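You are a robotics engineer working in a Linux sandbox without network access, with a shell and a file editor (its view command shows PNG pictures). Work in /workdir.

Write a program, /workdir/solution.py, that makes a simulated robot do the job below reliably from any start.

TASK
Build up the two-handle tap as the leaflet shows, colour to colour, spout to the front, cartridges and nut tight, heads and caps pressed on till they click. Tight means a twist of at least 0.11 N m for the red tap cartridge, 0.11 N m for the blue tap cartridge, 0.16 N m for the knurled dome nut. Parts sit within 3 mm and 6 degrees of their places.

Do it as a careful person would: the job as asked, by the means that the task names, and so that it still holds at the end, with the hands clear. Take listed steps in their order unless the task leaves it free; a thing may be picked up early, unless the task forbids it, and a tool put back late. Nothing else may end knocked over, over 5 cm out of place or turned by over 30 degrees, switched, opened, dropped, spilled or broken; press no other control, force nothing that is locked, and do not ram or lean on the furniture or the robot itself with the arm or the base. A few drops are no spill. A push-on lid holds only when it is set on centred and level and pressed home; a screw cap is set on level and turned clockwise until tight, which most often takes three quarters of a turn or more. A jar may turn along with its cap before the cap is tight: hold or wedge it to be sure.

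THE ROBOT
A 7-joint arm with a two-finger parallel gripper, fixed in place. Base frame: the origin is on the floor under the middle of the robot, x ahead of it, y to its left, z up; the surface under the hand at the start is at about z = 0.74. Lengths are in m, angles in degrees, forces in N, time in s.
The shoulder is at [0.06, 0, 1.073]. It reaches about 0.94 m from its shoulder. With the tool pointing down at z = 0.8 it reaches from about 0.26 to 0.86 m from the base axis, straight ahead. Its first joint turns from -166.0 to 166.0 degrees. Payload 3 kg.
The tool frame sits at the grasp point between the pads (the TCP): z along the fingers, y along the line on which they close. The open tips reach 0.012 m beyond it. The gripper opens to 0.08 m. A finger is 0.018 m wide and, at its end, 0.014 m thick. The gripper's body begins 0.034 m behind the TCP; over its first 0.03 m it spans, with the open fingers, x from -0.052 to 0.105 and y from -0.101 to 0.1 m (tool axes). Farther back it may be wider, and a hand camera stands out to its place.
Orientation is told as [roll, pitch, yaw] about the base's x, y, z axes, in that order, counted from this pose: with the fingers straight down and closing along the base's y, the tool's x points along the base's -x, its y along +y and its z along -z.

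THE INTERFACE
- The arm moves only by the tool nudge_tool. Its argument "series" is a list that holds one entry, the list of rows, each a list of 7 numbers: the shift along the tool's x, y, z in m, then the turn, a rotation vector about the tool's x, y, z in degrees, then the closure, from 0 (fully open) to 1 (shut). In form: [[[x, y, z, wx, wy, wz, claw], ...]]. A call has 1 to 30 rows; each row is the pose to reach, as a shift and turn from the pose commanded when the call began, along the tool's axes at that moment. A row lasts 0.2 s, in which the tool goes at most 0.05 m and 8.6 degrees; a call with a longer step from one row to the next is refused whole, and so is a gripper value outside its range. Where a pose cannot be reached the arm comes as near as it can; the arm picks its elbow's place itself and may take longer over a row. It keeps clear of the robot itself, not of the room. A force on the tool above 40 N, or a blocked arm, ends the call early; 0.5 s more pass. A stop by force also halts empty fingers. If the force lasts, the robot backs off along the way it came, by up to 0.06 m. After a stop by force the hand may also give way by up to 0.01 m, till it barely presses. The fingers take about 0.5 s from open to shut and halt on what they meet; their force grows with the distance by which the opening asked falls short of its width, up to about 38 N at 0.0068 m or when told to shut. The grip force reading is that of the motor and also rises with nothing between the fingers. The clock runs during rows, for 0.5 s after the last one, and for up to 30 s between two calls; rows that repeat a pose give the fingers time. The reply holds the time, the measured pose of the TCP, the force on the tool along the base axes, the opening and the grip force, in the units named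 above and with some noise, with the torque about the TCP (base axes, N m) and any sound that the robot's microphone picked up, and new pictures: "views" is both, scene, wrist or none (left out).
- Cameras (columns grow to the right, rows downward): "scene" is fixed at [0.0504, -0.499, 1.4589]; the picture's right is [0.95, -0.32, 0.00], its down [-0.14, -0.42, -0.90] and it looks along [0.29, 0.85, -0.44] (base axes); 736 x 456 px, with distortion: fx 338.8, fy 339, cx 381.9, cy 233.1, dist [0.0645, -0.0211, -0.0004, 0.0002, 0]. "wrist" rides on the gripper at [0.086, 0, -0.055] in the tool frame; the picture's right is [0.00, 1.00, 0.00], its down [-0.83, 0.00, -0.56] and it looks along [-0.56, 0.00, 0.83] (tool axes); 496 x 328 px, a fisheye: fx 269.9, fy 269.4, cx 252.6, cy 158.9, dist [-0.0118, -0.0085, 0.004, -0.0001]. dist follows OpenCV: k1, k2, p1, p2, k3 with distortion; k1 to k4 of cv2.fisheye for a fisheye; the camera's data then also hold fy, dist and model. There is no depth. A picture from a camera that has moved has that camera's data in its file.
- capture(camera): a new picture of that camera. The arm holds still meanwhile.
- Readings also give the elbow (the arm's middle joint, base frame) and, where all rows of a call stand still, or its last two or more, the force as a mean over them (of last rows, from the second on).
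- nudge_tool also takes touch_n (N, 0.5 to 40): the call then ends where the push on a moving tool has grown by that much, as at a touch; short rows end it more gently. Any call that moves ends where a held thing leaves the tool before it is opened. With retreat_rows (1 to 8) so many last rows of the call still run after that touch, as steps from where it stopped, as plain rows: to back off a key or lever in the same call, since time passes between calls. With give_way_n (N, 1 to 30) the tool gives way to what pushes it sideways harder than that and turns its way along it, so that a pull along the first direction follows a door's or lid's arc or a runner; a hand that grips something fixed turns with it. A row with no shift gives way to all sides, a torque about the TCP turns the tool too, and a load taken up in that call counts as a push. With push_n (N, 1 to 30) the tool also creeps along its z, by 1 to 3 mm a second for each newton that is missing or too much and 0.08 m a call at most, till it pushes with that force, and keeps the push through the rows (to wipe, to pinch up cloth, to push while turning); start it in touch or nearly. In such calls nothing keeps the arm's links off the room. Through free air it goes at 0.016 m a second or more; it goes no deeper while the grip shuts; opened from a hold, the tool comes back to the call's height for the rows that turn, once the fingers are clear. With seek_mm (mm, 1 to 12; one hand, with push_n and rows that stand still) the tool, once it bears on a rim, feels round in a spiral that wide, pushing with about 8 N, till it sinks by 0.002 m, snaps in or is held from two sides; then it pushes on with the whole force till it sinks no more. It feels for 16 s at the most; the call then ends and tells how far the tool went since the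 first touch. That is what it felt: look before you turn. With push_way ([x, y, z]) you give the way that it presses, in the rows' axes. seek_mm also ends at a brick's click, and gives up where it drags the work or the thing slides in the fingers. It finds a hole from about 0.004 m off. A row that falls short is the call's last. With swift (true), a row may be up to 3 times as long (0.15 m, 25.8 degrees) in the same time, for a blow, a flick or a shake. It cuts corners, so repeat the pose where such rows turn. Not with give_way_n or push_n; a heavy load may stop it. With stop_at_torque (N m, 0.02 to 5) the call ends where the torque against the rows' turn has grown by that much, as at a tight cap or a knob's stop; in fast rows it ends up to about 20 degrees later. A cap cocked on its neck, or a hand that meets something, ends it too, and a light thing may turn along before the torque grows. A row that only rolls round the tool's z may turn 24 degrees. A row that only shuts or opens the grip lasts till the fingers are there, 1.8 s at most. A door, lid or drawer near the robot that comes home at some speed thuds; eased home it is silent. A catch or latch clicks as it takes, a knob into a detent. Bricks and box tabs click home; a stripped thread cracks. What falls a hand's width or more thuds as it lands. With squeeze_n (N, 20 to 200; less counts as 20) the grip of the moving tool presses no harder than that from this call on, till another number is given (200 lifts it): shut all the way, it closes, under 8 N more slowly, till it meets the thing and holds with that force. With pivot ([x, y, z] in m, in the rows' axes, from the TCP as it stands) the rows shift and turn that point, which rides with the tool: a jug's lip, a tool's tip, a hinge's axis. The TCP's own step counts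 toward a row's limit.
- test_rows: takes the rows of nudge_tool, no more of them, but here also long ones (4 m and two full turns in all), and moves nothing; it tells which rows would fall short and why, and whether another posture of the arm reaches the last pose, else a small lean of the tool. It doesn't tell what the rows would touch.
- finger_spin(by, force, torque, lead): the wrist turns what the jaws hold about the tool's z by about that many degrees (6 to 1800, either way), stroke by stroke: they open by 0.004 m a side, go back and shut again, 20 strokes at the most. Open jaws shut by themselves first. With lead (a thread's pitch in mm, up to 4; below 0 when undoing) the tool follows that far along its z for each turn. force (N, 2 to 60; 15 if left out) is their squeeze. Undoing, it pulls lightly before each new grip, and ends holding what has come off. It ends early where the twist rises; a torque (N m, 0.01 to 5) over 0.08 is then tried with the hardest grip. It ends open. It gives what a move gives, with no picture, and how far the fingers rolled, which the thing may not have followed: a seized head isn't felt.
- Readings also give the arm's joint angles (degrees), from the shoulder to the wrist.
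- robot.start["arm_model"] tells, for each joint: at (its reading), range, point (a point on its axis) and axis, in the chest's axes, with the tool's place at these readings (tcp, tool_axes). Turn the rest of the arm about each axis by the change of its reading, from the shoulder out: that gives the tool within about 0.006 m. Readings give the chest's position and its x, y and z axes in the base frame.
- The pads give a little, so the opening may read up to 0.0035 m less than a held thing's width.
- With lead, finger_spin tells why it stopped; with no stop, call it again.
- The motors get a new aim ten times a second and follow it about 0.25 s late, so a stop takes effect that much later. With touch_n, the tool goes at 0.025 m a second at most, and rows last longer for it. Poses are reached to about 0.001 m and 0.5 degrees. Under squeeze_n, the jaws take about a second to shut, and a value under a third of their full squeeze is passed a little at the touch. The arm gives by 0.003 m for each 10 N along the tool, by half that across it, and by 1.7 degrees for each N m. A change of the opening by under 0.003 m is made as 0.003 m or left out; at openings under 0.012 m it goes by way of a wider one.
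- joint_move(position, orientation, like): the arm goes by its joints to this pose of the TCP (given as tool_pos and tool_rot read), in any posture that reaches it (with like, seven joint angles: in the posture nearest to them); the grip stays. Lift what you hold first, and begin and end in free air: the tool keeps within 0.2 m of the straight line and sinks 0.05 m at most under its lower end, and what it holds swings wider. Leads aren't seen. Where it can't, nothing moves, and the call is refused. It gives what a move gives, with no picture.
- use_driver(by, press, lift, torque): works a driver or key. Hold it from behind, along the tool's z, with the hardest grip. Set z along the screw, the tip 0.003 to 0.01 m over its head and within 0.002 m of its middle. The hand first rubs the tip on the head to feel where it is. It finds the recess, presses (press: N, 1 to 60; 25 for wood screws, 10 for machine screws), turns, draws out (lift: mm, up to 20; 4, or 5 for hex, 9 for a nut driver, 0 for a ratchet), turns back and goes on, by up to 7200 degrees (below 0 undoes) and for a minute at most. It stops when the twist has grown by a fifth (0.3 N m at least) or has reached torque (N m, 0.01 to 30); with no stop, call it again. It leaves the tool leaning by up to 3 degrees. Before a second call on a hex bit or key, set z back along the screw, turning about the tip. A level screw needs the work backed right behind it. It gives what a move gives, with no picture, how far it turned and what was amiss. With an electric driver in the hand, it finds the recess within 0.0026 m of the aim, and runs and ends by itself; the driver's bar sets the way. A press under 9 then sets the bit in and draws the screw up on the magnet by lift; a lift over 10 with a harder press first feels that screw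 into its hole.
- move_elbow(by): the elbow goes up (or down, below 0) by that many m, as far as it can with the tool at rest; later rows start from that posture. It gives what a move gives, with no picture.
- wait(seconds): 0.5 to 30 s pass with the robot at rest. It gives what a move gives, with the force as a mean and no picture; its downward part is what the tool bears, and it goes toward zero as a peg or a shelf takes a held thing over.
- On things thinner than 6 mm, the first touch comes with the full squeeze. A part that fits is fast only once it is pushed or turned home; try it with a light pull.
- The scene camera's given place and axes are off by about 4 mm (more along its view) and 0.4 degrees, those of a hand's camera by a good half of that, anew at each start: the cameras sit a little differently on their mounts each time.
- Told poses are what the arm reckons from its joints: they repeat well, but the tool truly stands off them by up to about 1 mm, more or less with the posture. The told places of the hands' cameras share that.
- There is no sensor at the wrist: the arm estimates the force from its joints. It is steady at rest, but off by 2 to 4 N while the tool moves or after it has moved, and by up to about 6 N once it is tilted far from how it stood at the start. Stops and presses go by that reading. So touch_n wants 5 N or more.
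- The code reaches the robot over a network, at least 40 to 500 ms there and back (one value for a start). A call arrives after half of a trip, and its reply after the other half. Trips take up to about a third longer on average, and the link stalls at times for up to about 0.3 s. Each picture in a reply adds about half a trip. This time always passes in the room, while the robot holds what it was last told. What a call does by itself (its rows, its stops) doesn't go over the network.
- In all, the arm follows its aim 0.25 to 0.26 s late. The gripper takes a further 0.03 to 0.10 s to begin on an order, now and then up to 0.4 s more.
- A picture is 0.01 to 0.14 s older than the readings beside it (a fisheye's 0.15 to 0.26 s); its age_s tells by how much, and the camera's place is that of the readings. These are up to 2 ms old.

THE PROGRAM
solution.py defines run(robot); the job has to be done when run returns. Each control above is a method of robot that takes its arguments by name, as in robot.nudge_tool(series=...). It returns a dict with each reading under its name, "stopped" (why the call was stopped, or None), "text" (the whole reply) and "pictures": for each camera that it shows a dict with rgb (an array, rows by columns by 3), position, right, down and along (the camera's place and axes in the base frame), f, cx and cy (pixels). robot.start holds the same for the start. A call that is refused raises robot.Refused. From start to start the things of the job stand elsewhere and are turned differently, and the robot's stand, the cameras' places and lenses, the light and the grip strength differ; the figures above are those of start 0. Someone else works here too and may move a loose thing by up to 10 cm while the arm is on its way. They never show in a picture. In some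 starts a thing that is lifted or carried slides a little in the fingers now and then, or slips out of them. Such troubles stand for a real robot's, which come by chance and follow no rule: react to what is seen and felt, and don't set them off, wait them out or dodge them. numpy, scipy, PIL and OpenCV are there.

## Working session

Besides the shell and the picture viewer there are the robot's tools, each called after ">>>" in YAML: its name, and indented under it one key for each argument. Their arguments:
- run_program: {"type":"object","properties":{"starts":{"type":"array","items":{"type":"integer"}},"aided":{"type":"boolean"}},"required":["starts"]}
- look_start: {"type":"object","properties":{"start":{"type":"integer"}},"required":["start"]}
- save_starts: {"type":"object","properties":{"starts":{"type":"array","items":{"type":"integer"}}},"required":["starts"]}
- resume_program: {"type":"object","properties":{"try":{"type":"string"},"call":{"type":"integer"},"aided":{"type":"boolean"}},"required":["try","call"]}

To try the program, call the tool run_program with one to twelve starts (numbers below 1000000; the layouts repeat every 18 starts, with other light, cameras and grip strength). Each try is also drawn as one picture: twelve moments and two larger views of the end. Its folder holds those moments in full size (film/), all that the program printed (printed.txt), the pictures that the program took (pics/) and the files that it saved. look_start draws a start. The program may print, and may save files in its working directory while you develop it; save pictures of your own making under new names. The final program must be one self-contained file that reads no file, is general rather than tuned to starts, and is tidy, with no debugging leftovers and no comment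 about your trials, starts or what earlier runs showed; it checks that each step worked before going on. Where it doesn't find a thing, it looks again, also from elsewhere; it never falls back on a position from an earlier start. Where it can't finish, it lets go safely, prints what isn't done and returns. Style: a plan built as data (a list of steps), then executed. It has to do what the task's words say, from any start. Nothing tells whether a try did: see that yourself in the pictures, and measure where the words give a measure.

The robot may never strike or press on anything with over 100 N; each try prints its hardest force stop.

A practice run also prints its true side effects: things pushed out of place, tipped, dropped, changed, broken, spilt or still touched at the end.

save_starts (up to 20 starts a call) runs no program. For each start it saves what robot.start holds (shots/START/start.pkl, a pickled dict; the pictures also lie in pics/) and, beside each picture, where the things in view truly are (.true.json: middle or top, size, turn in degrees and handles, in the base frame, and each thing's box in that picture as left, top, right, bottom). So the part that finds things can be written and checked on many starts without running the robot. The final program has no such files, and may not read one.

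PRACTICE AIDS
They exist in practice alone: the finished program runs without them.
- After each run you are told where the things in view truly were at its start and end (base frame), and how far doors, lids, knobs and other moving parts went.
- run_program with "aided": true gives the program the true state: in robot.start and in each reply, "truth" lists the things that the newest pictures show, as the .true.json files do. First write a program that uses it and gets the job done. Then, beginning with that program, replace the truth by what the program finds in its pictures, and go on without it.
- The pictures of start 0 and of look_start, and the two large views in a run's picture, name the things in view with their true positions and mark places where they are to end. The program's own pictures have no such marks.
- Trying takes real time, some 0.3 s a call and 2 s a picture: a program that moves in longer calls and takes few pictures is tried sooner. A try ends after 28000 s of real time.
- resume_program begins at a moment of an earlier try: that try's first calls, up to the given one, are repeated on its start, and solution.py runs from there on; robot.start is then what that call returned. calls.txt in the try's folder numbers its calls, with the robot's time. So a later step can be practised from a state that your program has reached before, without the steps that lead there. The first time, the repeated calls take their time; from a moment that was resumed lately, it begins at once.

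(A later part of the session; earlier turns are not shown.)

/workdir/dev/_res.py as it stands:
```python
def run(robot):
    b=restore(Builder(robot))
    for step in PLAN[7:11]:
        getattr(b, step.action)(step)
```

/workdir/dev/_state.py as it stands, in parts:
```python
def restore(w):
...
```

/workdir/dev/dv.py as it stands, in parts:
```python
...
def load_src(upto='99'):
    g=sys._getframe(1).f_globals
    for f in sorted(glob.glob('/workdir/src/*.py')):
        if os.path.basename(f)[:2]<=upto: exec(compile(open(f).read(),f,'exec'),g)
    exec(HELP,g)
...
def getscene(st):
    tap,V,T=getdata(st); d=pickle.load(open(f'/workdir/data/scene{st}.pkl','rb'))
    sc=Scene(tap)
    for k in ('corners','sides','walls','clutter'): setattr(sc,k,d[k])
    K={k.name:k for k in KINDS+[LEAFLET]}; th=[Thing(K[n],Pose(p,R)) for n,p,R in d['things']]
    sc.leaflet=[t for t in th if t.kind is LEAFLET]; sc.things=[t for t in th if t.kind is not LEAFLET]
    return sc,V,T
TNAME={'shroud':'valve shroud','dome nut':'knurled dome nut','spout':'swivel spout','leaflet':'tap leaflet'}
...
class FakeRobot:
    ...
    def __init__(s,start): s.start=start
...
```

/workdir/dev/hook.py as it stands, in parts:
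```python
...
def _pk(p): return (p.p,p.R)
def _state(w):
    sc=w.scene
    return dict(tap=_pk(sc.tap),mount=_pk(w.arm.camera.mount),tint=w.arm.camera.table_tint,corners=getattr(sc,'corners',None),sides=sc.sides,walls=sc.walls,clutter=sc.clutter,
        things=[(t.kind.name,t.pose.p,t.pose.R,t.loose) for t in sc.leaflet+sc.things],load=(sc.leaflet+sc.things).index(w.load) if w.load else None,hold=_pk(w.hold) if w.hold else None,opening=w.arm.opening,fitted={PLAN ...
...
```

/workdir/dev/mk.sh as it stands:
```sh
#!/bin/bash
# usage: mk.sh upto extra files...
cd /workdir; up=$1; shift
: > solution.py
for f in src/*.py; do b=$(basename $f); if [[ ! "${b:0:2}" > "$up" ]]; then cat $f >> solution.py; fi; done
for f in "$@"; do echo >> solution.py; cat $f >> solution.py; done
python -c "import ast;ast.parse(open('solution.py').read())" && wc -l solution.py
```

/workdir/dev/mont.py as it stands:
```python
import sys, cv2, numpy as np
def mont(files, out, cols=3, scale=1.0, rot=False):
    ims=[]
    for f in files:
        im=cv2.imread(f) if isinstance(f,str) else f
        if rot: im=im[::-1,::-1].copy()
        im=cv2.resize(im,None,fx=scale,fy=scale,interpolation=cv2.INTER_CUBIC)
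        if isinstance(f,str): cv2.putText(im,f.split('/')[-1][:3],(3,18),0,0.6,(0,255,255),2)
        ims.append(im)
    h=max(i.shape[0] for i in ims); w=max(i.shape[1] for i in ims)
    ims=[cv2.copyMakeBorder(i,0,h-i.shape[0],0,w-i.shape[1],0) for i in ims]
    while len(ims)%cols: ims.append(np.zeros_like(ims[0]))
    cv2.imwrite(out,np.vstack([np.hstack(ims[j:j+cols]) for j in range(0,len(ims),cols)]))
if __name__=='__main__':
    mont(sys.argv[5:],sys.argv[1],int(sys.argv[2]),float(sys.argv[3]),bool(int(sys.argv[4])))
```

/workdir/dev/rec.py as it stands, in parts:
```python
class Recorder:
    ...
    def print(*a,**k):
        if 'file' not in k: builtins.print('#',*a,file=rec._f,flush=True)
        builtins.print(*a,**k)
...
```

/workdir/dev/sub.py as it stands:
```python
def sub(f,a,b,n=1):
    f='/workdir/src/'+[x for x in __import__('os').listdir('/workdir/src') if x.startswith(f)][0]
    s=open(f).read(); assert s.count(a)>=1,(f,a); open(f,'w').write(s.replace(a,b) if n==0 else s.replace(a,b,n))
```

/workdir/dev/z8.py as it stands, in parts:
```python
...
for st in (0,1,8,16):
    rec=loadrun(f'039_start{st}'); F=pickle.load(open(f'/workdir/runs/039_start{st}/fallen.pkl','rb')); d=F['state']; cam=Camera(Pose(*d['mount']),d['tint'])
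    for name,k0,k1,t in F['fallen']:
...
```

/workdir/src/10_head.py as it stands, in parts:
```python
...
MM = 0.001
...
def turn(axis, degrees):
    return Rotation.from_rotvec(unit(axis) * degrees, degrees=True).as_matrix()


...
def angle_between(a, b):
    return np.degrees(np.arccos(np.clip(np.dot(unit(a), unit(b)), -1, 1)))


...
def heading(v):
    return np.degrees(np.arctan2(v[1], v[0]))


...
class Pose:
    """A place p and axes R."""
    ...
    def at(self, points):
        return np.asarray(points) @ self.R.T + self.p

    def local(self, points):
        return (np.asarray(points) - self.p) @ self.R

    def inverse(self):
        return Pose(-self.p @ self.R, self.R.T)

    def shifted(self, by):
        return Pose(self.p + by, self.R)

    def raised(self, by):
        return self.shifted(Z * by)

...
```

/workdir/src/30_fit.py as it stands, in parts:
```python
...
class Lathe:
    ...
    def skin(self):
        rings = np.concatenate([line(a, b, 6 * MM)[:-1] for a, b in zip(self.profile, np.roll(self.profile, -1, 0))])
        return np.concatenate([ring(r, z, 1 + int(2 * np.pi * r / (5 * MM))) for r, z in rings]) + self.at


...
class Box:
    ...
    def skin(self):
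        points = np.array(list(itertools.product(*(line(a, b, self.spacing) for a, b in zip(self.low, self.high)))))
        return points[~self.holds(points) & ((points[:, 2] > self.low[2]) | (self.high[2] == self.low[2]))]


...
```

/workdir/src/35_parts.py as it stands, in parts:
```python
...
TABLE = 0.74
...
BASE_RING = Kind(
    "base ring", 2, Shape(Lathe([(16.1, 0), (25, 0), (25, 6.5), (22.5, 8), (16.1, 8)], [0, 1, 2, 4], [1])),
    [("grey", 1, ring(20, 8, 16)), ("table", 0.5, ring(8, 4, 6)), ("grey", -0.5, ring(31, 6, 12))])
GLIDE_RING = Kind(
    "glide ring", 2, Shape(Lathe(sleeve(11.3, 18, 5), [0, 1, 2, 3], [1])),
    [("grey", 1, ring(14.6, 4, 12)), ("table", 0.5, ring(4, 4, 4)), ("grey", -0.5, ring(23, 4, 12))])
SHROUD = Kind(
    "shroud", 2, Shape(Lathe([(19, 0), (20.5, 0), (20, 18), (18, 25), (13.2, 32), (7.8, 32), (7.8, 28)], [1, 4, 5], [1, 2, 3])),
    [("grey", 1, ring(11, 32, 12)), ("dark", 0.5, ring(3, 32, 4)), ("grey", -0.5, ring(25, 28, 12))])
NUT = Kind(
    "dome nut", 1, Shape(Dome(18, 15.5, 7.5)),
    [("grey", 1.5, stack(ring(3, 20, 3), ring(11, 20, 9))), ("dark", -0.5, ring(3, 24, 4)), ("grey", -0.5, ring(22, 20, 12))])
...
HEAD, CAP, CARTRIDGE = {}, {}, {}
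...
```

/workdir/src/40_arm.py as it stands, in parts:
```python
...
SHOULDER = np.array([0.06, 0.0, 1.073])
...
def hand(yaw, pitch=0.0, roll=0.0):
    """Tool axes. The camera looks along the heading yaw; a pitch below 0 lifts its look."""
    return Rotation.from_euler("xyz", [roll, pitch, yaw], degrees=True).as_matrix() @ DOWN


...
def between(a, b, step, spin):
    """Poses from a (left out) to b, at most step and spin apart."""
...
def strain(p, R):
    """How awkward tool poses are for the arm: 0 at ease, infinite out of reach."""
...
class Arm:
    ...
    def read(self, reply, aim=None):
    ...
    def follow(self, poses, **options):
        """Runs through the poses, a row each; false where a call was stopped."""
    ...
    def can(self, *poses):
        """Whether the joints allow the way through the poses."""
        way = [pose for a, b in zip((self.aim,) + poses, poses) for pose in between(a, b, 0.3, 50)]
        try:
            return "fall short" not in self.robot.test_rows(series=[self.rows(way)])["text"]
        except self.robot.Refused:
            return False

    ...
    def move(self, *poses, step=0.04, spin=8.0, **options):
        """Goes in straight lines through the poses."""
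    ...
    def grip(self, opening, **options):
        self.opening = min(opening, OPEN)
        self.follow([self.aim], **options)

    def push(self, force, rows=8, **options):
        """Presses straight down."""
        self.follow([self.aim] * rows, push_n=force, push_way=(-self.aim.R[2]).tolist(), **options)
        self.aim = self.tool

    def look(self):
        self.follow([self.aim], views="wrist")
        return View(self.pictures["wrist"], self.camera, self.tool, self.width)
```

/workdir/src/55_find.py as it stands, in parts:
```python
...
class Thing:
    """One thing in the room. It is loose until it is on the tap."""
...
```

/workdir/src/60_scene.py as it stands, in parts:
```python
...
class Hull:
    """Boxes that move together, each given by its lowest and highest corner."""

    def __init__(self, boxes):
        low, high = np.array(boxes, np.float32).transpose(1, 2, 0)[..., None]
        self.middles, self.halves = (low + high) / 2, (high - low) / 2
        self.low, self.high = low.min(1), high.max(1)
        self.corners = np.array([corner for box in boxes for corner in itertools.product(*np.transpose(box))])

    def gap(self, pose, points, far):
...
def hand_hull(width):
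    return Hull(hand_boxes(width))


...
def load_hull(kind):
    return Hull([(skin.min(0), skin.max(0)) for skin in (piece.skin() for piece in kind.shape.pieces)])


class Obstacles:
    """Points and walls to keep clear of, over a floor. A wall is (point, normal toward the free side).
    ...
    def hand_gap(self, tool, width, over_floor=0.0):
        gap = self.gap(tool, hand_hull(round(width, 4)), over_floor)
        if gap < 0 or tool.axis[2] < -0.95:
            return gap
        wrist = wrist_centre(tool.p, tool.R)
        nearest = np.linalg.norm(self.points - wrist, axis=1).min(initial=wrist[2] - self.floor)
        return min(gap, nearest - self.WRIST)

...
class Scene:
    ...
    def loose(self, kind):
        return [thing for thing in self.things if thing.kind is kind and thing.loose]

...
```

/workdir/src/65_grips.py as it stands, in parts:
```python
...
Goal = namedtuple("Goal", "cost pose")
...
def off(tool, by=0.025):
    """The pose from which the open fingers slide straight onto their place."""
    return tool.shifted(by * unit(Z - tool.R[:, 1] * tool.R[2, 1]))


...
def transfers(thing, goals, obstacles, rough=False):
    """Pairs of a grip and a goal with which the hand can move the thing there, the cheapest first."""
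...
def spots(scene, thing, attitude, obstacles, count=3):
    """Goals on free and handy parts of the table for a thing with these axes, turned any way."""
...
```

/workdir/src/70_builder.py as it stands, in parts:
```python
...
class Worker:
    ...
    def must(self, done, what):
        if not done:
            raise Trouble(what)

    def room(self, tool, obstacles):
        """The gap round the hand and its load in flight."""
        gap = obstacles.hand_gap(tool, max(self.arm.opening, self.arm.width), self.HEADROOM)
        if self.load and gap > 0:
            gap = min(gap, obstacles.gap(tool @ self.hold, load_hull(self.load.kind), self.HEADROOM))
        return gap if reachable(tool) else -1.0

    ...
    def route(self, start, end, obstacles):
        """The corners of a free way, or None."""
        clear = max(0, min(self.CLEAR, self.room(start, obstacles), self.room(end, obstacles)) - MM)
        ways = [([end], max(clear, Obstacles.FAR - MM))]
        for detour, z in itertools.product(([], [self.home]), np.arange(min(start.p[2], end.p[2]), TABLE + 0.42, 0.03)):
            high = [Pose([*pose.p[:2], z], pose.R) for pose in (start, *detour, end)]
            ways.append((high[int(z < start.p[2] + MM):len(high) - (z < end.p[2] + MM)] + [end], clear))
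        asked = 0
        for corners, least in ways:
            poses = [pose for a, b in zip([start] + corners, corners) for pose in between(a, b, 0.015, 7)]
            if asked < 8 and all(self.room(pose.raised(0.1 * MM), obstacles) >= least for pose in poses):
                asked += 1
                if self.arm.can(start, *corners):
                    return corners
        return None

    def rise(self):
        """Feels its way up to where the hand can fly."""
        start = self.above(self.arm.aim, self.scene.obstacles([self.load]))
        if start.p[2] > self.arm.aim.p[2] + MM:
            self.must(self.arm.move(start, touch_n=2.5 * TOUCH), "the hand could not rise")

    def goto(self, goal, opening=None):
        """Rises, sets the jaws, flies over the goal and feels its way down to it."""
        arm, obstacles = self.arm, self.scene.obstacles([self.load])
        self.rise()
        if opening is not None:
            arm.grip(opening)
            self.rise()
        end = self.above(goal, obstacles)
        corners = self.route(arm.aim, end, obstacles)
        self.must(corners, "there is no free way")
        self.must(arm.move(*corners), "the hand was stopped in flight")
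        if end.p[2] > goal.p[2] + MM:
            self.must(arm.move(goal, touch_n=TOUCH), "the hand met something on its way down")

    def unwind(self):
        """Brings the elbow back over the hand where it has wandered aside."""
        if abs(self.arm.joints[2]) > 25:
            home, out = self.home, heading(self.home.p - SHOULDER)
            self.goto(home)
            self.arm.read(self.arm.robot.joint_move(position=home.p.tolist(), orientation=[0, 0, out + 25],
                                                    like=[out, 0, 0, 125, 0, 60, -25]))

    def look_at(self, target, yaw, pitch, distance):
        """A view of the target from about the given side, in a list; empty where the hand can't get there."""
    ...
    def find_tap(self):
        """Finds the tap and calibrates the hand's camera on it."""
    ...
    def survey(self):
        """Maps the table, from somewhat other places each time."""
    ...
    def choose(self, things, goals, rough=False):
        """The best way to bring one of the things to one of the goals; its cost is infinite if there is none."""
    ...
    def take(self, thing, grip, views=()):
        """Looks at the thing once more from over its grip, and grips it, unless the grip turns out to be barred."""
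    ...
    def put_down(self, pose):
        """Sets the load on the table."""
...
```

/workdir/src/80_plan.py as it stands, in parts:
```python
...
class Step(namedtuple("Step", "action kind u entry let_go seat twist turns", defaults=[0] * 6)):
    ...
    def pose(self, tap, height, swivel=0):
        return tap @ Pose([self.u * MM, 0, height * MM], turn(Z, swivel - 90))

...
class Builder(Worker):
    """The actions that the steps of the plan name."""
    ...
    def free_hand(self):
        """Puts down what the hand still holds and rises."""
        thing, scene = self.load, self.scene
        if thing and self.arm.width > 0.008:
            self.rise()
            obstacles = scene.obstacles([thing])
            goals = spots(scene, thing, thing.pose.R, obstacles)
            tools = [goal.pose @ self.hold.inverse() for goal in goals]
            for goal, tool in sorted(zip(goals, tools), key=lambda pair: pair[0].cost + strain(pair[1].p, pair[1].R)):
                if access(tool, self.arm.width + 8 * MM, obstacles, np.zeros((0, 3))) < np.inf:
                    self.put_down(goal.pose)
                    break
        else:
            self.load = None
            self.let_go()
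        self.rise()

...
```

View /workdir/dev/m.png

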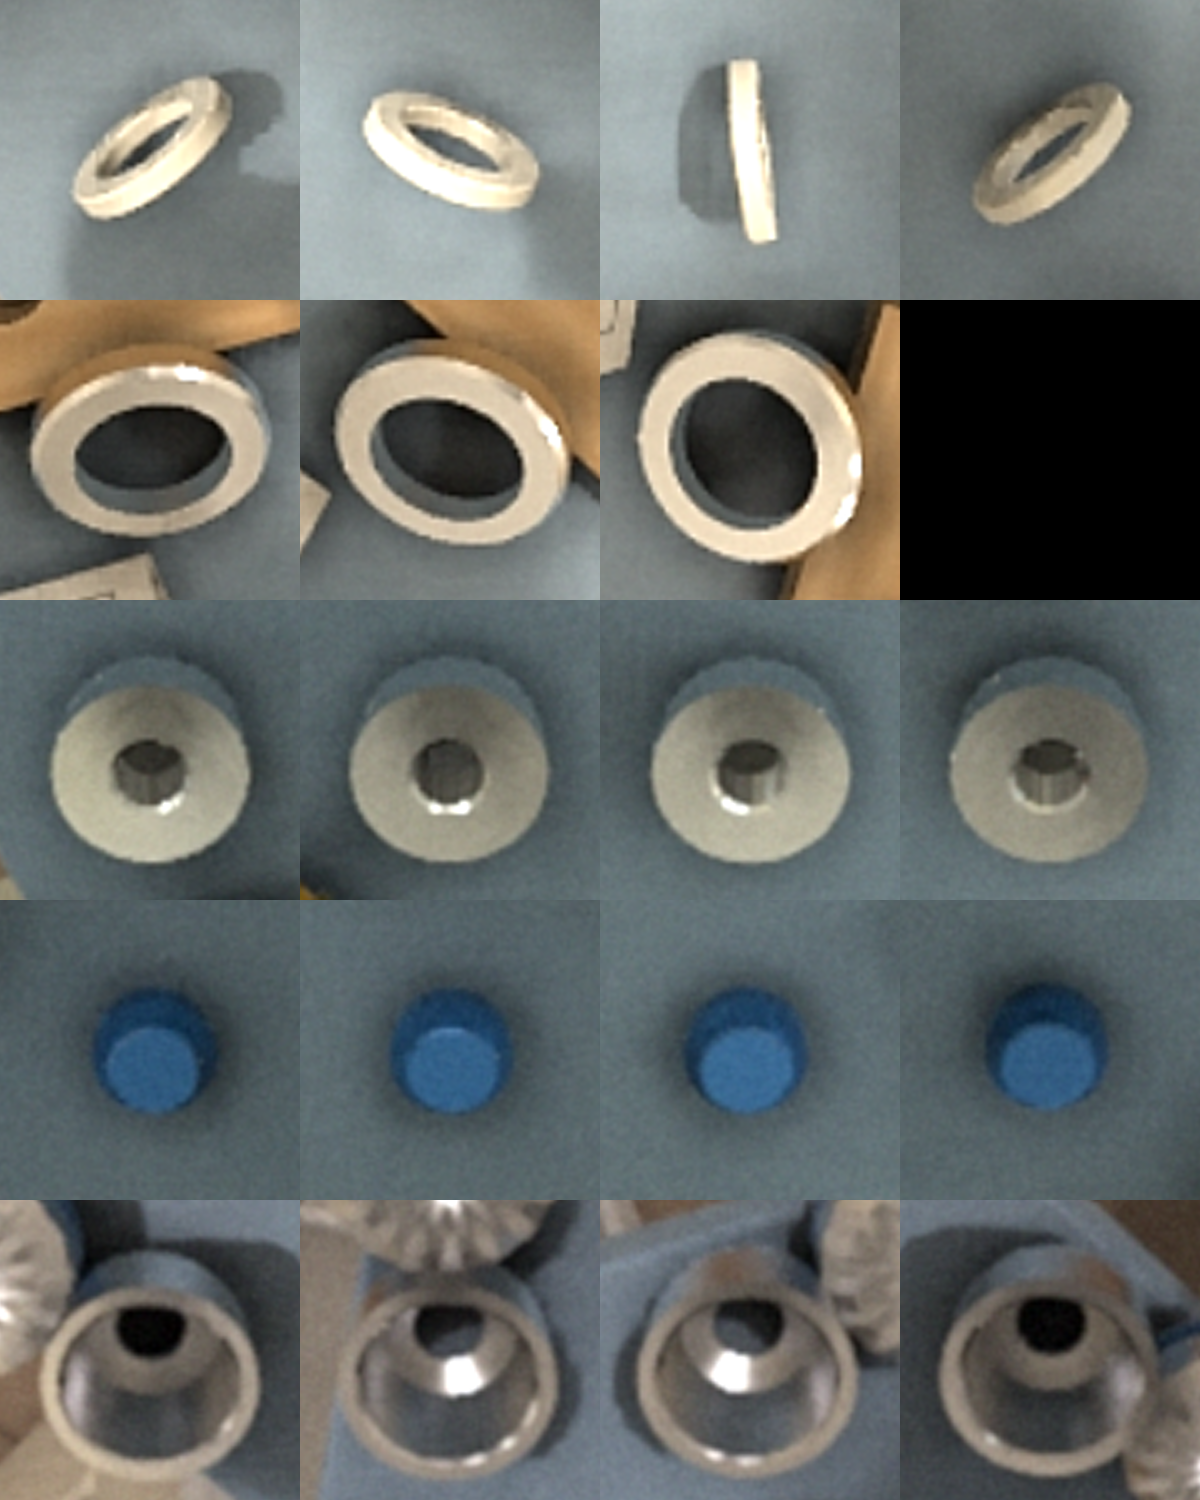

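```bash
cd /workdir; rm -rf old/src_d; cp -r src old/src_d; cd dev; cat sub.py; cat > _e.py <<'E'
from sub import sub
sub('60','''    def __init__(self, boxes):
        low, high = np.array(boxes, np.float32).transpose(1, 2, 0)[..., None]
        self.middles, self.halves = (low + high) / 2, (high - low) / 2
        self.low, self.high = low.min(1), high.max(1)
        self.corners = np.array([corner for box in boxes for corner in itertools.product(*np.transpose(box))])
''','''    def __init__(self, boxes, corners=None):
        low, high = np.array(boxes, np.float32).transpose(1, 2, 0)[..., None]
        self.middles, self.halves = (low + high) / 2, (high - low) / 2
        self.low, self.high = low.min(1), high.max(1)
        self.corners = corners
        if corners is None:
            self.corners = np.array([corner for box in boxes for corner in itertools.product(*np.transpose(box))])
''')
sub('60','''    return Hull([(skin.min(0), skin.max(0)) for skin in (piece.skin() for piece in kind.shape.pieces)])''',
'''    skins = [piece.skin() for piece in kind.shape.pieces]
    return Hull([(skin.min(0), skin.max(0)) for skin in skins], kind.shape.skin[::3])''')
sub('70','''        clear = max(0, min(self.CLEAR, self.room(start, obstacles), self.room(end, obstacles)) - MM)
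        ways = [([end], max(clear, Obstacles.FAR - MM))]
        for detour, z in itertools.product(([], [self.home]), np.arange(min(start.p[2], end.p[2]), TABLE + 0.42, 0.03)):
            high = [Pose([*pose.p[:2], z], pose.R) for pose in (start, *detour, end)]
            ways.append((high[int(z < start.p[2] + MM):len(high) - (z < end.p[2] + MM)] + [end], clear))
        asked = 0
        for corners, least in ways:
            poses = [pose for a, b in zip([start] + corners, corners) for pose in between(a, b, 0.015, 7)]
            if asked < 8 and all(self.room(pose.raised(0.1 * MM), obstacles) >= least for pose in poses):
                asked += 1
                if self.arm.can(start, *corners):
                    return corners
        return None
''','''        def free(corners, least):
            return all(self.room(pose.raised(0.1 * MM), obstacles) >= least
                       for a, b in zip([start] + corners, corners) for pose in between(a, b, 0.015, 7))

        def arches(*stops):
            for z in np.arange(min(start.p[2], end.p[2]), TABLE + 0.42, 0.03):
                high = [Pose([*pose.p[:2], z], pose.R) for pose in (start, *stops, end)]
                corners = high[int(z < start.p[2] + MM):len(high) - (z < end.p[2] + MM)] + [end]
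                if free(corners, clear):
                    yield corners

        clear = min(self.CLEAR, max(self.room(start, obstacles), -8 * MM), max(self.room(end, obstacles), 0)) - MM
        ways = itertools.chain([[end]] * free([end], Obstacles.FAR - MM), itertools.islice(arches(), 0, 7, 3),
                               itertools.islice(arches(self.home), 0, 7, 3))
        return next((corners for corners in ways if self.arm.can(start, *corners)), None)
''')
sub('70','''        corners = self.route(arm.aim, end, obstacles)
        self.must(corners, "there is no free way")
''','''        corners = self.route(arm.aim, end, obstacles)
        if not corners:
            self.unwind(0)
            corners = self.route(arm.aim, end, obstacles)
        self.must(corners, "there is no free way")
''')
sub('70','''    def unwind(self):
        """Brings the elbow back over the hand where it has wandered aside."""
        if abs(self.arm.joints[2]) > 25:
            home, out = self.home, heading(self.home.p - SHOULDER)
            self.goto(home)
            self.arm.read(self.arm.robot.joint_move(position=home.p.tolist(), orientation=[0, 0, out + 25],
                                                    like=[out, 0, 0, 125, 0, 60, -25]))
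''','''    def unwind(self, limit=25):
        """Brings the elbow back over the hand where it has wandered aside by more than limit."""
        arm, home, out = self.arm, self.home, heading(self.home.p - SHOULDER)
        if abs(arm.joints[2]) >= limit:
            self.rise()
            obstacles = self.scene.obstacles([self.load])
            ends = [home, Pose(home.p, arm.aim.R), Pose((home.p + [*arm.aim.p[:2], home.p[2]]) / 2, arm.aim.R)]
            corners = next(filter(None, (self.route(arm.aim, end, obstacles) for end in ends)), None)
            self.must(corners and arm.move(*corners), "the arm can't unwind")
            arm.read(arm.robot.joint_move(position=home.p.tolist(), orientation=[0, 0, out + 25],
                                          like=[out, 0, 0, 125, 0, 60, -25]))
''')
sub('80','''        if thing and self.arm.width > 0.008:
            self.rise()''','''        if thing:
            self.arm.grip(0)
        if thing and self.arm.width > 0.003:
            self.rise()''')
E
python _e.py
cat > t6.py <<'E'
def run(robot):
    import pickle
    b=Builder(robot); a=b.arm; b.find_tap(); b.survey(); sc=b.scene; OUT=[]
    def truth():
        tr=robot._last['truth']; return tr['things'] if isinstance(tr,dict) else tr
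    def find(thing):
        name=TNAME.get(thing.kind.name,thing.kind.name)
        c=[t for t in truth() if t['name']==name]
        if c: return min(c,key=lambda t:np.linalg.norm(t['centre']-thing.middle))
    def shots(thing):
        b.unwind(); k=len(robot._pics)
        for side in (-70,-10,50,110): b.look_at(thing.middle, heading(thing.middle - SHOULDER) + side, 10, 0.15 + thing.kind.size)
        t=find(thing); OUT.append((thing.kind.name,k,len(robot._pics),t,_pk(thing.pose)))
        print(' ->',thing.kind.name,t and (t['tilt'],(t['centre']-thing.middle)*1e3))
        pickle.dump(dict(fallen=OUT,state=_state(b)),open('fallen.pkl','wb'))
        return t
    for kind in (SHROUD,NUT,HEAD['red'],CAP['red'],BASE_RING):
        thing=sc.loose(kind)[0]
        for ang in (90,180):
            try:
                b.unwind(); ob=sc.obstacles([thing]); G=[]
                for g in spots(sc,thing,turn(X,ang),ob,4): G+=[Goal(g.cost+h*1000,g.pose.raised(h)) for h in (0,0.002,0.004,0.008)]
                way=b.choose([thing],G,True)
                if not way.grip or not b.take(thing,way.grip): print('skip',thing.kind.name,ang); break
                print(kind.name,ang,'cost',round(way.cost,1),'h',round(way.goal.pose.at(kind.shape.skin)[:,2].min()*1e3-sc.tap.p[2]*1e3,1))
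                b.put_down(way.goal.pose); t=shots(thing)
                if not t or abs(t['tilt']-ang)>5: break
                thing.pose=thing.pose.shifted((t['centre']-thing.middle)*[1,1,0])
            except Trouble as e:
                print('trouble',thing.kind.name,e)
                try: b.free_hand()
                except Trouble: pass
                break
E
cat > z9.py <<'E'
from dv import *; load_src()
for st in (9,16,3):
  sc,V,T=getscene(st)
  for kind in (SHROUD,NUT,HEAD['red'],CAP['red'],BASE_RING,GLIDE_RING):
    thing=sc.loose(kind)[0]; ob=sc.obstacles([thing]); out=[]
    t0=time.time()
    for a0,a1 in ((0,90),(90,180),(180,90),(90,0)):
      th=Thing(kind,spots(sc,thing,turn(X,a0),ob,4)[0].pose) if a0 else thing
      G=[]
      for g in spots(sc,th,turn(X,a1),ob,4): G+=[Goal(g.cost+h*1000,g.pose.raised(h)) for h in (0,0.002,0.004,0.008)]
      r=next(transfers(th,G,ob,True),None)
      out.append(r and (round(r[0],1),round(r[2].pose.at(kind.shape.skin)[:,2].min()*1e3-sc.tap.p[2]*1e3),round(angle_between(r[1].tool.axis,-Z))))
    print(st,kind.name,out,round(time.time()-t0))
E
OMP_NUM_THREADS=1 python z9.py
```

```text
def sub(f,a,b,n=1):
    f='/workdir/src/'+[x for x in __import__('os').listdir('/workdir/src') if x.startswith(f)][0]
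    s=open(f).read(); assert s.count(a)>=1,(f,a); open(f,'w').write(s.replace(a,b) if n==0 else s.replace(a,b,n))
9 shroud [None, None, None, (np.float64(15.1), 2, 31)] 2
9 dome nut [None, None, None, (np.float64(11.1), 4, 35)] 1
9 red head [(np.float64(16.4), 8, 50), None, (np.float64(7.6), 0, 40), (np.float64(7.3), 0, 40)] 2
9 red cap [None, None, None, (np.float64(15.7), 8, 30)] 1
9 base ring [None, None, None, (np.float64(17.3), 8, 35)] 1
9 glide ring [None, None, None, (np.float64(17.2), 8, 35)] 1
16 shroud [None, None, None, None] 2
16 dome nut [None, None, None, None] 2
16 red head [None, None, None, None] 2
16 red cap [None, None, None, None] 1
16 base ring [None, None, None, None] 1
16 glide ring [None, None, None, None] 1
3 shroud [(np.float64(8.2), 0, 40), None, None, (np.float64(15.2), 8, 27)] 2
3 dome nut [None, None, None, (np.float64(10.0), 4, 36)] 1
3 red head [(np.float64(6.3), 0, 40), None, None, (np.float64(5.8), 0, 36)] 2
3 red cap [None, None, None, None] 1
3 base ring [None, None, None, (np.float64(15.3), 8, 36)] 1
3 glide ring [None, None, None, (np.float64(15.4), 8, 35)] 1
```

```bash
cd /workdir; cat dev/state.py dev/res.sh dev/t1.py; tail -3 runs/039_start8/calls.txt; tail -2 runs/039_start8/trace.txt | cut -c1-200; grep -n "free_hand\|Trying" runs/036_start0/trace.txt runs/036_start1/trace.txt | head
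```

```text
# usage: state.py run call  -> writes dev/_state.py with restore(builder)
import sys,pickle,base64,zlib
run,call=sys.argv[1],int(sys.argv[2])
D=pickle.load(open(f'/workdir/runs/{run}/rec.pkl','rb'))['dump']
e=[d for d in D if d[1]<=call][-1]; print('state from',e[0],e[1],e[3])
open('/workdir/dev/_state.py','w').write('''
def restore(w):
    import pickle,base64,zlib
    d=pickle.loads(zlib.decompress(base64.b64decode(%r)))
    sc=w.scene=Scene(Pose(*d['tap'])); w.arm.camera=Camera(Pose(*d['mount']),d['tint'])
    for k in ('corners','sides','walls','clutter'): setattr(sc,k,d[k])
    K={k.name:k for k in KINDS+[LEAFLET]}; th=[]
    for n,p,R,loose in d['things']:
        th.append(Thing(K[n],Pose(p,R))); th[-1].loose=loose
    sc.leaflet=[t for t in th if t.kind is LEAFLET]; sc.things=[t for t in th if t.kind is not LEAFLET]
    w.load=th[d['load']] if d['load'] is not None else None; w.hold=Pose(*d['hold']) if d['hold'] else None; w.arm.opening=d['opening']; w.surveys=1; w.fitted={PLAN[i]:th[k] for i,k in d.get('fitted',{}).items()}
    return w
def truth(w,*names):
    r=w.arm.robot.capture(camera="wrist")
    tr=r["truth"]; tr=tr["things"] if isinstance(tr,dict) else tr
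    for t in tr:
        if any(n in t["name"] for n in names): print("  TRUE",t["name"],w.scene.tap.local(np.array(t["centre"]))*1e3,"foot",round((t["foot_top_z"][0]-0.74)*1e3,1),"yaw",t["yaw"],"tilt",t["tilt"])
def say(w,name):
    a=w.arm; foot=((a.tool@w.hold).p if w.load else a.tool.p)
    print(name,'at',w.scene.tap.local(foot)*1e3,'F',a.force,'T',a.torque,'w',a.width,'|',(a.stopped or '')[:150],'snaps',a.snaps)
'''%base64.b64encode(zlib.compress(pickle.dumps(e[4]))).decode())
#!/bin/bash
# usage: res.sh run call firststep laststep
cd /workdir; python dev/state.py $1 $2
cat > dev/_res.py <<F
def run(robot):
    b=restore(Builder(robot))
    for step in PLAN[$3:$4]:
        b.carry_out(step)
F
dev/mk.sh 99 dev/hook.py dev/_state.py dev/_res.py dev/rec.py
def run(robot):
    b=restore(Builder(robot)); a=b.arm
    def show(n):
        r=robot._last; tr=r['truth']; tr=tr['things'] if isinstance(tr,dict) else tr
        t=min([t for t in tr if 'shroud' in t['name']],key=lambda t:np.linalg.norm(t['centre']-a.tool.p))
        print(n,r['time'],round((a.tool.p[2]-0.74)*1e3),a.tool.local(t['centre'])*1e3,'tilt',t['tilt'],'w',r['gripper_width'],'g',r['gripper_force'],r.get('heard'),(a.stopped or '')[:50])
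    a.grip(0.036,squeeze_n=22); show('g')
    a.move(a.aim.raised(0.07),touch_n=20); show('up')
    for k in range(4):
        a.move(a.aim.shifted([0.1*(-1)**k,-0.1*(-1)**k,0])); show(k)
538 681.0 s test_rows
539 683.4 s nudge_tool
540 684.3 s nudge_tool
539 nudge_tool series=9rows claw0.00 t683.4 p[0.3101, 0.4403, 0.853] r[0.0, 10.2, 170.5] F[0.6, 0.2, 0.4] Tz-0.06 w0.0799 j[66, 15, -5, 138, -20, 26, -92] 
540 nudge_tool series=1rows claw0.00 views=wrist t684.3 p[0.31, 0.4405, 0.8531] r[-0.1, 10.2, 170.3] F[0.5, 0.1, 0.4] Tz-0.05 w0.0799 j[66, 15, -5, 138, -20, 26, -91] pic 106
runs/036_start0/trace.txt:303:# Trying again, as the hand could not rise.
runs/036_start0/trace.txt:304:# >> free_hand [382s]
runs/036_start0/trace.txt:454:# Trying again, as no shroud is in sight.
runs/036_start0/trace.txt:455:# >> free_hand [589s]
runs/036_start0/trace.txt:561:# Trying again, as no shroud is in sight.
runs/036_start0/trace.txt:562:# >> free_hand [690s]
runs/036_start0/trace.txt:668:# Trying again, as no shroud is in sight.
runs/036_start0/trace.txt:669:# >> free_hand [788s]
runs/036_start0/trace.txt:788:# >> free_hand [884s]
runs/036_start1/trace.txt:302:# Trying again, as the hand was stopped in flight.
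```

```bash
cd /workdir; python dev/state.py 039_start8 540; cat > dev/t7.py <<'E'
def run(robot):
    b=restore(Builder(robot)); a=b.arm; sc=b.scene
    def find(thing):
        tr=robot._last['truth']; tr=tr['things'] if isinstance(tr,dict) else tr
        c=[t for t in tr if t['name']==TNAME.get(thing.kind.name,thing.kind.name)]
        if c: return min(c,key=lambda t:np.linalg.norm(t['centre']-thing.middle))
    def show(n,thing):
        t=find(thing); r=robot._last
        print(n,'z',round((a.tool.p[2]-0.74)*1e3,1),'pitch',r['tool_rot'][1],'|',t and (a.tool.local(t['centre'])*1e3,'cz',round((t['centre'][2]-0.74)*1e3,1),'tilt',t['tilt']),'w',r['gripper_width'],'F',a.force,(a.stopped or '')[:50])
    def flip(thing,gz,g,width,p0,p1,force,strokes=2):
        b.unwind(); b.look_at(thing.middle, heading(thing.middle - SHOULDER), 10, 0.2); t=find(thing); print(thing.kind.name,t['centre'],t['tilt'])
        R=turn(X,180); thing.pose=Pose(np.array([*t['centre'][:2],sc.tap.p[2]+thing.kind.ends[1,2]]),R)
        ob=sc.obstacles([thing]); G=thing.pose.at(gz*MM*Z); r=thing.kind.shape.pieces[0].radius; opts=[]
        def at(G,yaw,p): R=hand(yaw,p); return Pose(G-R[:,2]*g*MM,R)
        low=np.array([*G[:2],sc.tap.p[2]+r])
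        for yaw in range(0,360,10):
            tools=[at(G,yaw,p0)]+[at(low,yaw,p) for p in np.linspace(p0,p1,6)]
            gaps=[ob.hand_gap(tl,width*MM+0.008) for tl in tools]
            opts.append((max(strain(tl.p,tl.R) for tl in tools)+(np.inf if min(gaps)<0 else 0),yaw,min(gaps)))
        opts.sort(); print(opts[:2],max(o[2] for o in opts)); cost,yaw,_=opts[0]
        if cost==np.inf: return
        tool=at(G,yaw,p0); b.goto(tool,width*MM+0.01); a.grip(0,squeeze_n=22); a.look(); show('grip',thing)
        up=np.array([*G[:2],G[2]+0.02])
        for k in range(strokes):
            a.move(at(up,yaw,p0)); a.move(*[at(up,yaw,p) for p in np.linspace(p0,p1,3)[1:]]); a.look(); show('swung',thing)
            a.move(at(low-0.002*Z,yaw,p1),step=3*MM,touch_n=7); show('touch',thing)
            if k==strokes-1: break
            a.push(force,rows=6); show('pushed',thing)
            here=a.tool.at(g*MM*Z); ps=np.linspace(p1,p0,1+int(abs(p1-p0)/4))
            for part in np.array_split(ps,3):
                here=np.array([*here[:2],a.tool.at(g*MM*Z)[2]])
                a.follow([at(here,yaw,p) for p in part],push_n=force,push_way=(-a.aim.R[2]).tolist()); a.aim=Pose(a.tool.p,a.aim.R); show('back',thing)
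        a.grip(a.width+0.008); robot.wait(seconds=1); a.move(off(a.aim),touch_n=16); b.rise(); a.look(); show('released',thing)
    flip(sc.loose(NUT)[0],6,5,36,-28,46,12)
    flip(sc.loose(CAP['blue'])[0],9.5,8.5,22,-8,35,10,4)
E
dev/mk.sh 99 dev/hook.py dev/_state.py dev/t7.py dev/rec.py
```

```text
state from /unwind 524 []
1923 solution.py
```

>>> resume_program:
  try: "039_start8"
  call: 540
  aided: true

```text
start 8: the program ran to its end; ended at 735 s after 34 calls; force stops 0; side effects: none; picture: runs/040_start8/film.png
truly, at the start (base frame, m): base ring middle [0.079, 0.733, 0.744], turned -56.0 degrees; valve shroud middle [0.164, 0.55, 0.756], turned 46.0 degrees; base ring middle [0.027, 0.535, 0.744], turned -117.0 degrees; valve shroud middle [0.021, 0.446, 0.756], turned -106.0 degrees; glide ring middle [0.137, 0.466, 0.742], turned -24.0 degrees; glide ring middle [0.343, 0.552, 0.742], turned -6.0 degrees; swivel spout middle [0.632, 0.515, 0.767], turned 1.0 degrees; red tap cartridge middle [0.104, 0.64, 0.77], turned 0.0 degrees; red tap head middle [0.304, 0.445, 0.754], turned 0.0 degrees; red index cap middle [0.265, 0.534, 0.747], turned -33.0 degrees; blue tap cartridge middle [0.044, 0.64, 0.77], turned 0.0 degrees; blue tap head middle [0.232, 0.405, 0.754], turned -1.0 degrees; blue index cap middle [0.35, 0.502, 0.747], turned -5.0 degrees; knurled dome nut middle [0.419, 0.48, 0.752], turned -16.0 degrees; valve block middle [0.074, 0.64, 0.748], turned 0.0 degrees; green teat cover middle [-0.05, 0.42, 0.762], turned 0.0 degrees
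truly, at the end (base frame, m): base ring middle [0.08, 0.733, 0.744], turned -56.0 degrees; valve shroud middle [0.164, 0.55, 0.756], turned 46.0 degrees; base ring middle [0.027, 0.536, 0.744], turned -117.0 degrees; valve shroud middle [0.083, 0.463, 0.756], turned -106.0 degrees; glide ring middle [0.137, 0.466, 0.742], turned -24.0 degrees; glide ring middle [0.343, 0.552, 0.742], turned -6.0 degrees; swivel spout middle [0.632, 0.516, 0.767], turned 2.0 degrees; red tap cartridge middle [0.105, 0.64, 0.77], turned 0.0 degrees; red tap head middle [0.31, 0.441, 0.754], turned 1.0 degrees; red index cap middle [0.266, 0.534, 0.747], turned -33.0 degrees; blue tap cartridge middle [0.466, 0.383, 0.75], turned -7.0 degrees; blue tap head middle [0.232, 0.408, 0.754], turned 2.0 degrees; blue index cap middle [0.37, 0.485, 0.747], turned -85.0 degrees; knurled dome nut middle [0.428, 0.363, 0.752], turned 83.0 degrees; spout rest middle [0.569, 0.521, 0.763], turned -6.0 degrees; tap leaflet middle [0.385, 0.788, 0.873], turned 2.0 degrees
dome nut [0.411, 0.394, 0.752] 180
[(np.float64(1.9669917799179766), 120, 0.0017246808856725693), (np.float64(2.0276262662615196), 130, 0.003429330885410309)] 0.003908608108758926
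grip z 21.5 pitch -28.1 | (array([1.78, 0.05, 9.82]), 'cz', 12.0, 'tilt', 180) w 0.0348 F [ 0.3 -1.   1.7] 
swung z 40.5 pitch 46.0 | (array([1.73, 0.83, 9.71]), 'cz', 35.0, 'tilt', 106) w 0.0348 F [ 2.3  2.7 -1.1] 
touch z 22.9 pitch 46.0 | (array([2.21, 0.52, 9.34]), 'cz', 18.0, 'tilt', 106) w 0.0348 F [ 2.   3.8 -1.6] stopped in row 7: the force on the tool changed by
pushed z 22.6 pitch 46.2 | (array([2.55, 0.52, 9.31]), 'cz', 18.0, 'tilt', 106) w 0.0348 F [ 0.4  1.  10. ] 
back z 21.8 pitch 21.4 | (array([5.42, 0.06, 7.28]), 'cz', 17.0, 'tilt', 118) w 0.0348 F [ 3.2 -1.4  8.7] 
back z 21.9 pitch -3.3 | (array([7.04, 0.65, 4.5 ]), 'cz', 17.0, 'tilt', 121) w 0.0348 F [ 1.7 -2.3 12.9] 
back z 22.4 pitch -28.1 | (array([7.24, 0.84, 4.53]), 'cz', 15.0, 'tilt', 142) w 0.0348 F [ 0.1 -2.3 12. ] 
swung z 37.4 pitch 46.2 | (array([7.18, 0.71, 3.73]), 'cz', 40.0, 'tilt', 68) w 0.0348 F [ 2.4  2.3 -2.1] 
touch z 18.3 pitch 46.0 | (array([7.42, 0.73, 3.8 ]), 'cz', 21.0, 'tilt', 68) w 0.0348 F [0.8 1.6 1.2] 
released z 82.7 pitch 46.0 | (array([-23.29,  -0.87,  77.65]), 'cz', 12.0, 'tilt', 180) w 0.0425 F [ 0.9  2.4 -3.8] 
blue cap [0.37, 0.485, 0.747] 180
[(np.float64(inf), 0, -1.0), (np.float64(inf), 10, -1.0)] -1.0
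```

```bash
cd /workdir; cat > dev/t7.py <<'E'
def run(robot):
    b=restore(Builder(robot)); a=b.arm; sc=b.scene
    def find(thing):
        tr=robot._last['truth']; tr=tr['things'] if isinstance(tr,dict) else tr
        c=[t for t in tr if t['name']==TNAME.get(thing.kind.name,thing.kind.name)]
        if c: return min(c,key=lambda t:np.linalg.norm(t['centre']-thing.middle))
    def show(n,thing):
        t=find(thing); r=robot._last
        print(n,'z',round((a.tool.p[2]-0.74)*1e3,1),'pitch',r['tool_rot'][1],'|',t and (a.tool.local(t['centre'])*1e3,'cz',round((t['centre'][2]-0.74)*1e3,1),'tilt',t['tilt']),'w',r['gripper_width'],'F',a.force,(a.stopped or '')[:20])
    def seen(thing):
        b.unwind(); b.look_at(thing.middle, heading(thing.middle - SHOULDER), 10, 0.2); t=find(thing); print(thing.kind.name,t['centre'],t['tilt'])
        thing.pose=Pose(np.array([*t['centre'][:2],sc.tap.p[2]+thing.kind.ends[1,2]]),turn(X,180)); return t['tilt']==180
    def flip(thing,gz,g,width,p0,p1,force,strokes=2):
        g=np.array(g)*MM
        ob=sc.obstacles([thing]); G=thing.pose.at(gz*MM*Z); r=thing.kind.shape.pieces[0].radius; opts=[]
        def at(G,yaw,p): R=hand(yaw,p); return Pose(G-R@g,R)
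        def clear(tl): return tl.raised(max(0,ob.floor+0.2*MM-tl.at(hand_hull(0.03).corners)[:,2].min()))
        low=np.array([*G[:2],sc.tap.p[2]+r])
        for yaw in range(0,360,10):
            tools=[at(G,yaw,p0)]+[at(low,yaw,p) for p in np.linspace(p0,p1,6)]
            gaps=[ob.hand_gap(clear(tl),width*MM+0.008) for tl in tools]
            opts.append((max(strain(tl.p,tl.R) for tl in tools)+(np.inf if min(gaps)<0 else 0),yaw,min(gaps)))
        opts.sort(); print(opts[:1],max(o[2] for o in opts),[round((clear(tl).p-tl.p)[2]*1e3,1) for tl in tools]); cost,yaw,_=opts[0]
        if cost==np.inf: return
        tool=clear(at(G,yaw,p0)); b.goto(tool.raised(0.02),width*MM+0.01); a.move(tool,step=3*MM,touch_n=8); a.grip(0,squeeze_n=20); a.look(); show('grip',thing)
        up=np.array([*G[:2],G[2]+0.02])
        for k in range(strokes):
            a.move(at(up,yaw,p0)); a.move(*[at(up,yaw,p) for p in np.linspace(p0,p1,3)[1:]]); a.look(); show('swung',thing)
            a.move(clear(at(low-(0.002 if k==0 else 0.02)*Z,yaw,p1)),step=3*MM,touch_n=7); show('touch',thing)
            if k==strokes-1: break
            a.push(force,rows=6); show('pushed',thing)
            here=a.tool.at(g); ps=np.linspace(p1,p0,1+int(abs(p1-p0)/4))
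            for part in np.array_split(ps,3):
                here=np.array([*here[:2],a.tool.at(g)[2]])
                a.follow([at(here,yaw,p) for p in part],push_n=force,push_way=(-a.aim.R[2]).tolist()); a.aim=Pose(a.tool.p,a.aim.R); show('back',thing)
        a.grip(a.width+0.008); robot.wait(seconds=1); show('open',thing); a.move(off(a.aim),touch_n=16); b.rise(); a.look(); show('released',thing)
    nut,cap=sc.loose(NUT)[0],sc.loose(CAP['blue'])[0]
    seen(nut); flip(nut,3,(5,0,8.5),36,-36,50,14)
    seen(cap); way=b.choose([cap],spots(sc,cap,cap.pose.R,sc.obstacles([cap]),4),True); print(way.cost)
    if way.grip:
        tool=way.grip.tool; b.goto(tool,0.035); a.grip(0,squeeze_n=20); b.load,b.hold=cap,a.tool.inverse()@cap.pose; b.put_down(way.goal.pose); b.rise()
    if seen(cap): flip(cap,2.5,(-7,0,9.5),15.2,56,-34,10,1)
    if seen(cap): flip(cap,7.5,(0,0,8.5),22,-20,45,12,3)
E
dev/mk.sh 99 dev/hook.py dev/_state.py dev/t7.py dev/rec.py
```

```text
1931 solution.py
```

>>> resume_program:
  try: "039_start8"
  call: 540
  aided: true

```text
start 8: the program ran to its end; ended at 817 s after 89 calls; force stops 0; side effects: none; picture: runs/041_start8/film.png
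truly, at the start (base frame, m): base ring middle [0.079, 0.733, 0.744], turned -56.0 degrees; valve shroud middle [0.164, 0.55, 0.756], turned 46.0 degrees; base ring middle [0.027, 0.535, 0.744], turned -117.0 degrees; valve shroud middle [0.021, 0.446, 0.756], turned -106.0 degrees; glide ring middle [0.137, 0.466, 0.742], turned -24.0 degrees; glide ring middle [0.343, 0.552, 0.742], turned -6.0 degrees; swivel spout middle [0.632, 0.515, 0.767], turned 1.0 degrees; red tap cartridge middle [0.104, 0.64, 0.77], turned 0.0 degrees; red tap head middle [0.304, 0.445, 0.754], turned 0.0 degrees; red index cap middle [0.265, 0.534, 0.747], turned -33.0 degrees; blue tap cartridge middle [0.044, 0.64, 0.77], turned 0.0 degrees; blue tap head middle [0.232, 0.405, 0.754], turned -1.0 degrees; blue index cap middle [0.35, 0.502, 0.747], turned -5.0 degrees; knurled dome nut middle [0.419, 0.48, 0.752], turned -16.0 degrees; valve block middle [0.074, 0.64, 0.748], turned 0.0 degrees; green teat cover middle [-0.05, 0.42, 0.762], turned 0.0 degrees
truly, at the end (base frame, m): base ring middle [0.08, 0.733, 0.744], turned -56.0 degrees; valve shroud middle [0.164, 0.55, 0.756], turned 46.0 degrees; base ring middle [0.027, 0.536, 0.744], turned -117.0 degrees; valve shroud middle [0.083, 0.463, 0.756], turned -106.0 degrees; glide ring middle [0.137, 0.466, 0.742], turned -24.0 degrees; glide ring middle [0.343, 0.552, 0.742], turned -6.0 degrees; swivel spout middle [0.632, 0.516, 0.767], turned 2.0 degrees; red tap cartridge middle [0.105, 0.64, 0.77], turned 0.0 degrees; red tap head middle [0.31, 0.441, 0.754], turned 1.0 degrees; red index cap middle [0.266, 0.534, 0.747], turned -33.0 degrees; blue tap cartridge middle [0.466, 0.383, 0.75], turned -7.0 degrees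; blue tap head middle [0.232, 0.408, 0.754], turned 2.0 degrees; blue index cap middle [0.41, 0.489, 0.751], turned -10.0 degrees; knurled dome nut middle [0.403, 0.407, 0.752], turned -8.0 degrees; spout rest middle [0.569, 0.521, 0.763], turned -6.0 degrees; tap leaflet middle [0.385, 0.788, 0.873], turned 2.0 degrees
F [ 1.2  2.1 -0.2] 
released z 79.8 pitch 50.0 | (array([-55.8 ,  -3.18,  38.97]), 'cz', 12.0, 'tilt', 0) w 0.0425 F [ 2.7  3.8 -2.6] 
blue cap [0.37, 0.485, 0.747] 180
0.798888210399021
blue cap [0.41, 0.486, 0.747] 180
[(np.float64(inf), 0, -0.007464088499546051)] -0.006766226142644882 [np.float64(0.0), np.float64(0.0), np.float64(0.0), np.float64(0.0), np.float64(0.0), np.float64(0.0), np.float64(3.6)]
blue cap [0.41, 0.486, 0.747] 180
[(np.float64(1.8339167765680793), 80, 0.0008217990398406982)] 0.003548137843608856 [np.float64(0.4), np.float64(0.0), np.float64(0.0), np.float64(0.0), np.float64(0.0), np.float64(0.0), np.float64(0.0)]
grip z 15.5 pitch -20.0 | (array([0.44, 0.67, 8.88]), 'cz', 7.0, 'tilt', 180) w 0.0207 F [ 0.5 -1.7  1.1] 
swung z 33.4 pitch 45.0 | (array([-0.47,  0.34,  8.58]), 'cz', 27.0, 'tilt', 115) w 0.0207 F [ 2.6  3.3 -1.2] 
touch z 18.2 pitch 45.1 | (array([0.38, 0.32, 9.17]), 'cz', 12.0, 'tilt', 115) w 0.0207 F [1.2 2.9 0.2] stopped in row 6: th
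pushed z 17.8 pitch 45.0 | (array([0.54, 0.38, 8.74]), 'cz', 12.0, 'tilt', 111) w 0.0207 F [1.5 3.7 9.5] 
back z 16.0 pitch 24.7 | (array([3.02, 0.52, 5.79]), 'cz', 12.0, 'tilt', 114) w 0.0211 F [1.1 2.6 9.5] 
back z 13.2 pitch 0.6 | (array([5.23, 0.48, 3.26]), 'cz', 10.0, 'tilt', 147) w 0.0211 F [-1.5 -3.1 10.9] 
back z 14.7 pitch -20.0 | (array([5.03, 1.08, 3.17]), 'cz', 10.0, 'tilt', 168) w 0.0211 F [-2.8 -4.9 13.2] 
swung z 29.4 pitch 44.7 | (array([ 5.07, -0.15,  2.77]), 'cz', 31.0, 'tilt', 103) w 0.0211 F [ 2.3  1.7 -0.9] 
touch z 15.5 pitch 45.2 | (array([4.82, 0.29, 2.72]), 'cz', 17.0, 'tilt', 103) w 0.0211 F [2.7 2.2 2.3] 
pushed z 15.5 pitch 45.3 | (array([4.81, 0.29, 2.73]), 'cz', 17.0, 'tilt', 102) w 0.0211 F [-0.1 -1.3 10.2] 
back z 15.3 pitch 24.6 | (array([5.02, 0.42, 2.63]), 'cz', 15.0, 'tilt', 123) w 0.0211 F [-0.3 -4.3 13.2] 
back z 13.1 pitch 0.0 | (array([5.53, 0.25, 3.1 ]), 'cz', 10.0, 'tilt', 148) w 0.0211 F [ 0.7 -3.2 11.2] 
back z 14.8 pitch -20.3 | (array([5.31, 0.13, 3.16]), 'cz', 10.0, 'tilt', 168) w 0.0211 F [ 2.3 -3.1 13.9] 
swung z 29.6 pitch 44.8 | (array([ 4.79, -0.14,  2.78]), 'cz', 31.0, 'tilt', 103) w 0.0211 F [ 2.6  2.9 -1.4] 
touch z 15.5 pitch 44.9 | (array([5.21, 0.99, 3.08]), 'cz', 17.0, 'tilt', 103) w 0.0211 F [1.9 0.2 4.1] 
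open z 15.5 pitch 44.8 | (array([-1.3 ,  0.55,  5.05]), 'cz', 11.0, 'tilt', 90) w 0.0289 F [ 3.   1.7 -0.5] 
released z 78.2 pitch 44.8 | (array([-45.72,   0.4 ,  49.31]), 'cz', 11.0, 'tilt', 90) w 0.0289 F [ 2.2  2.8 -2.2]
```

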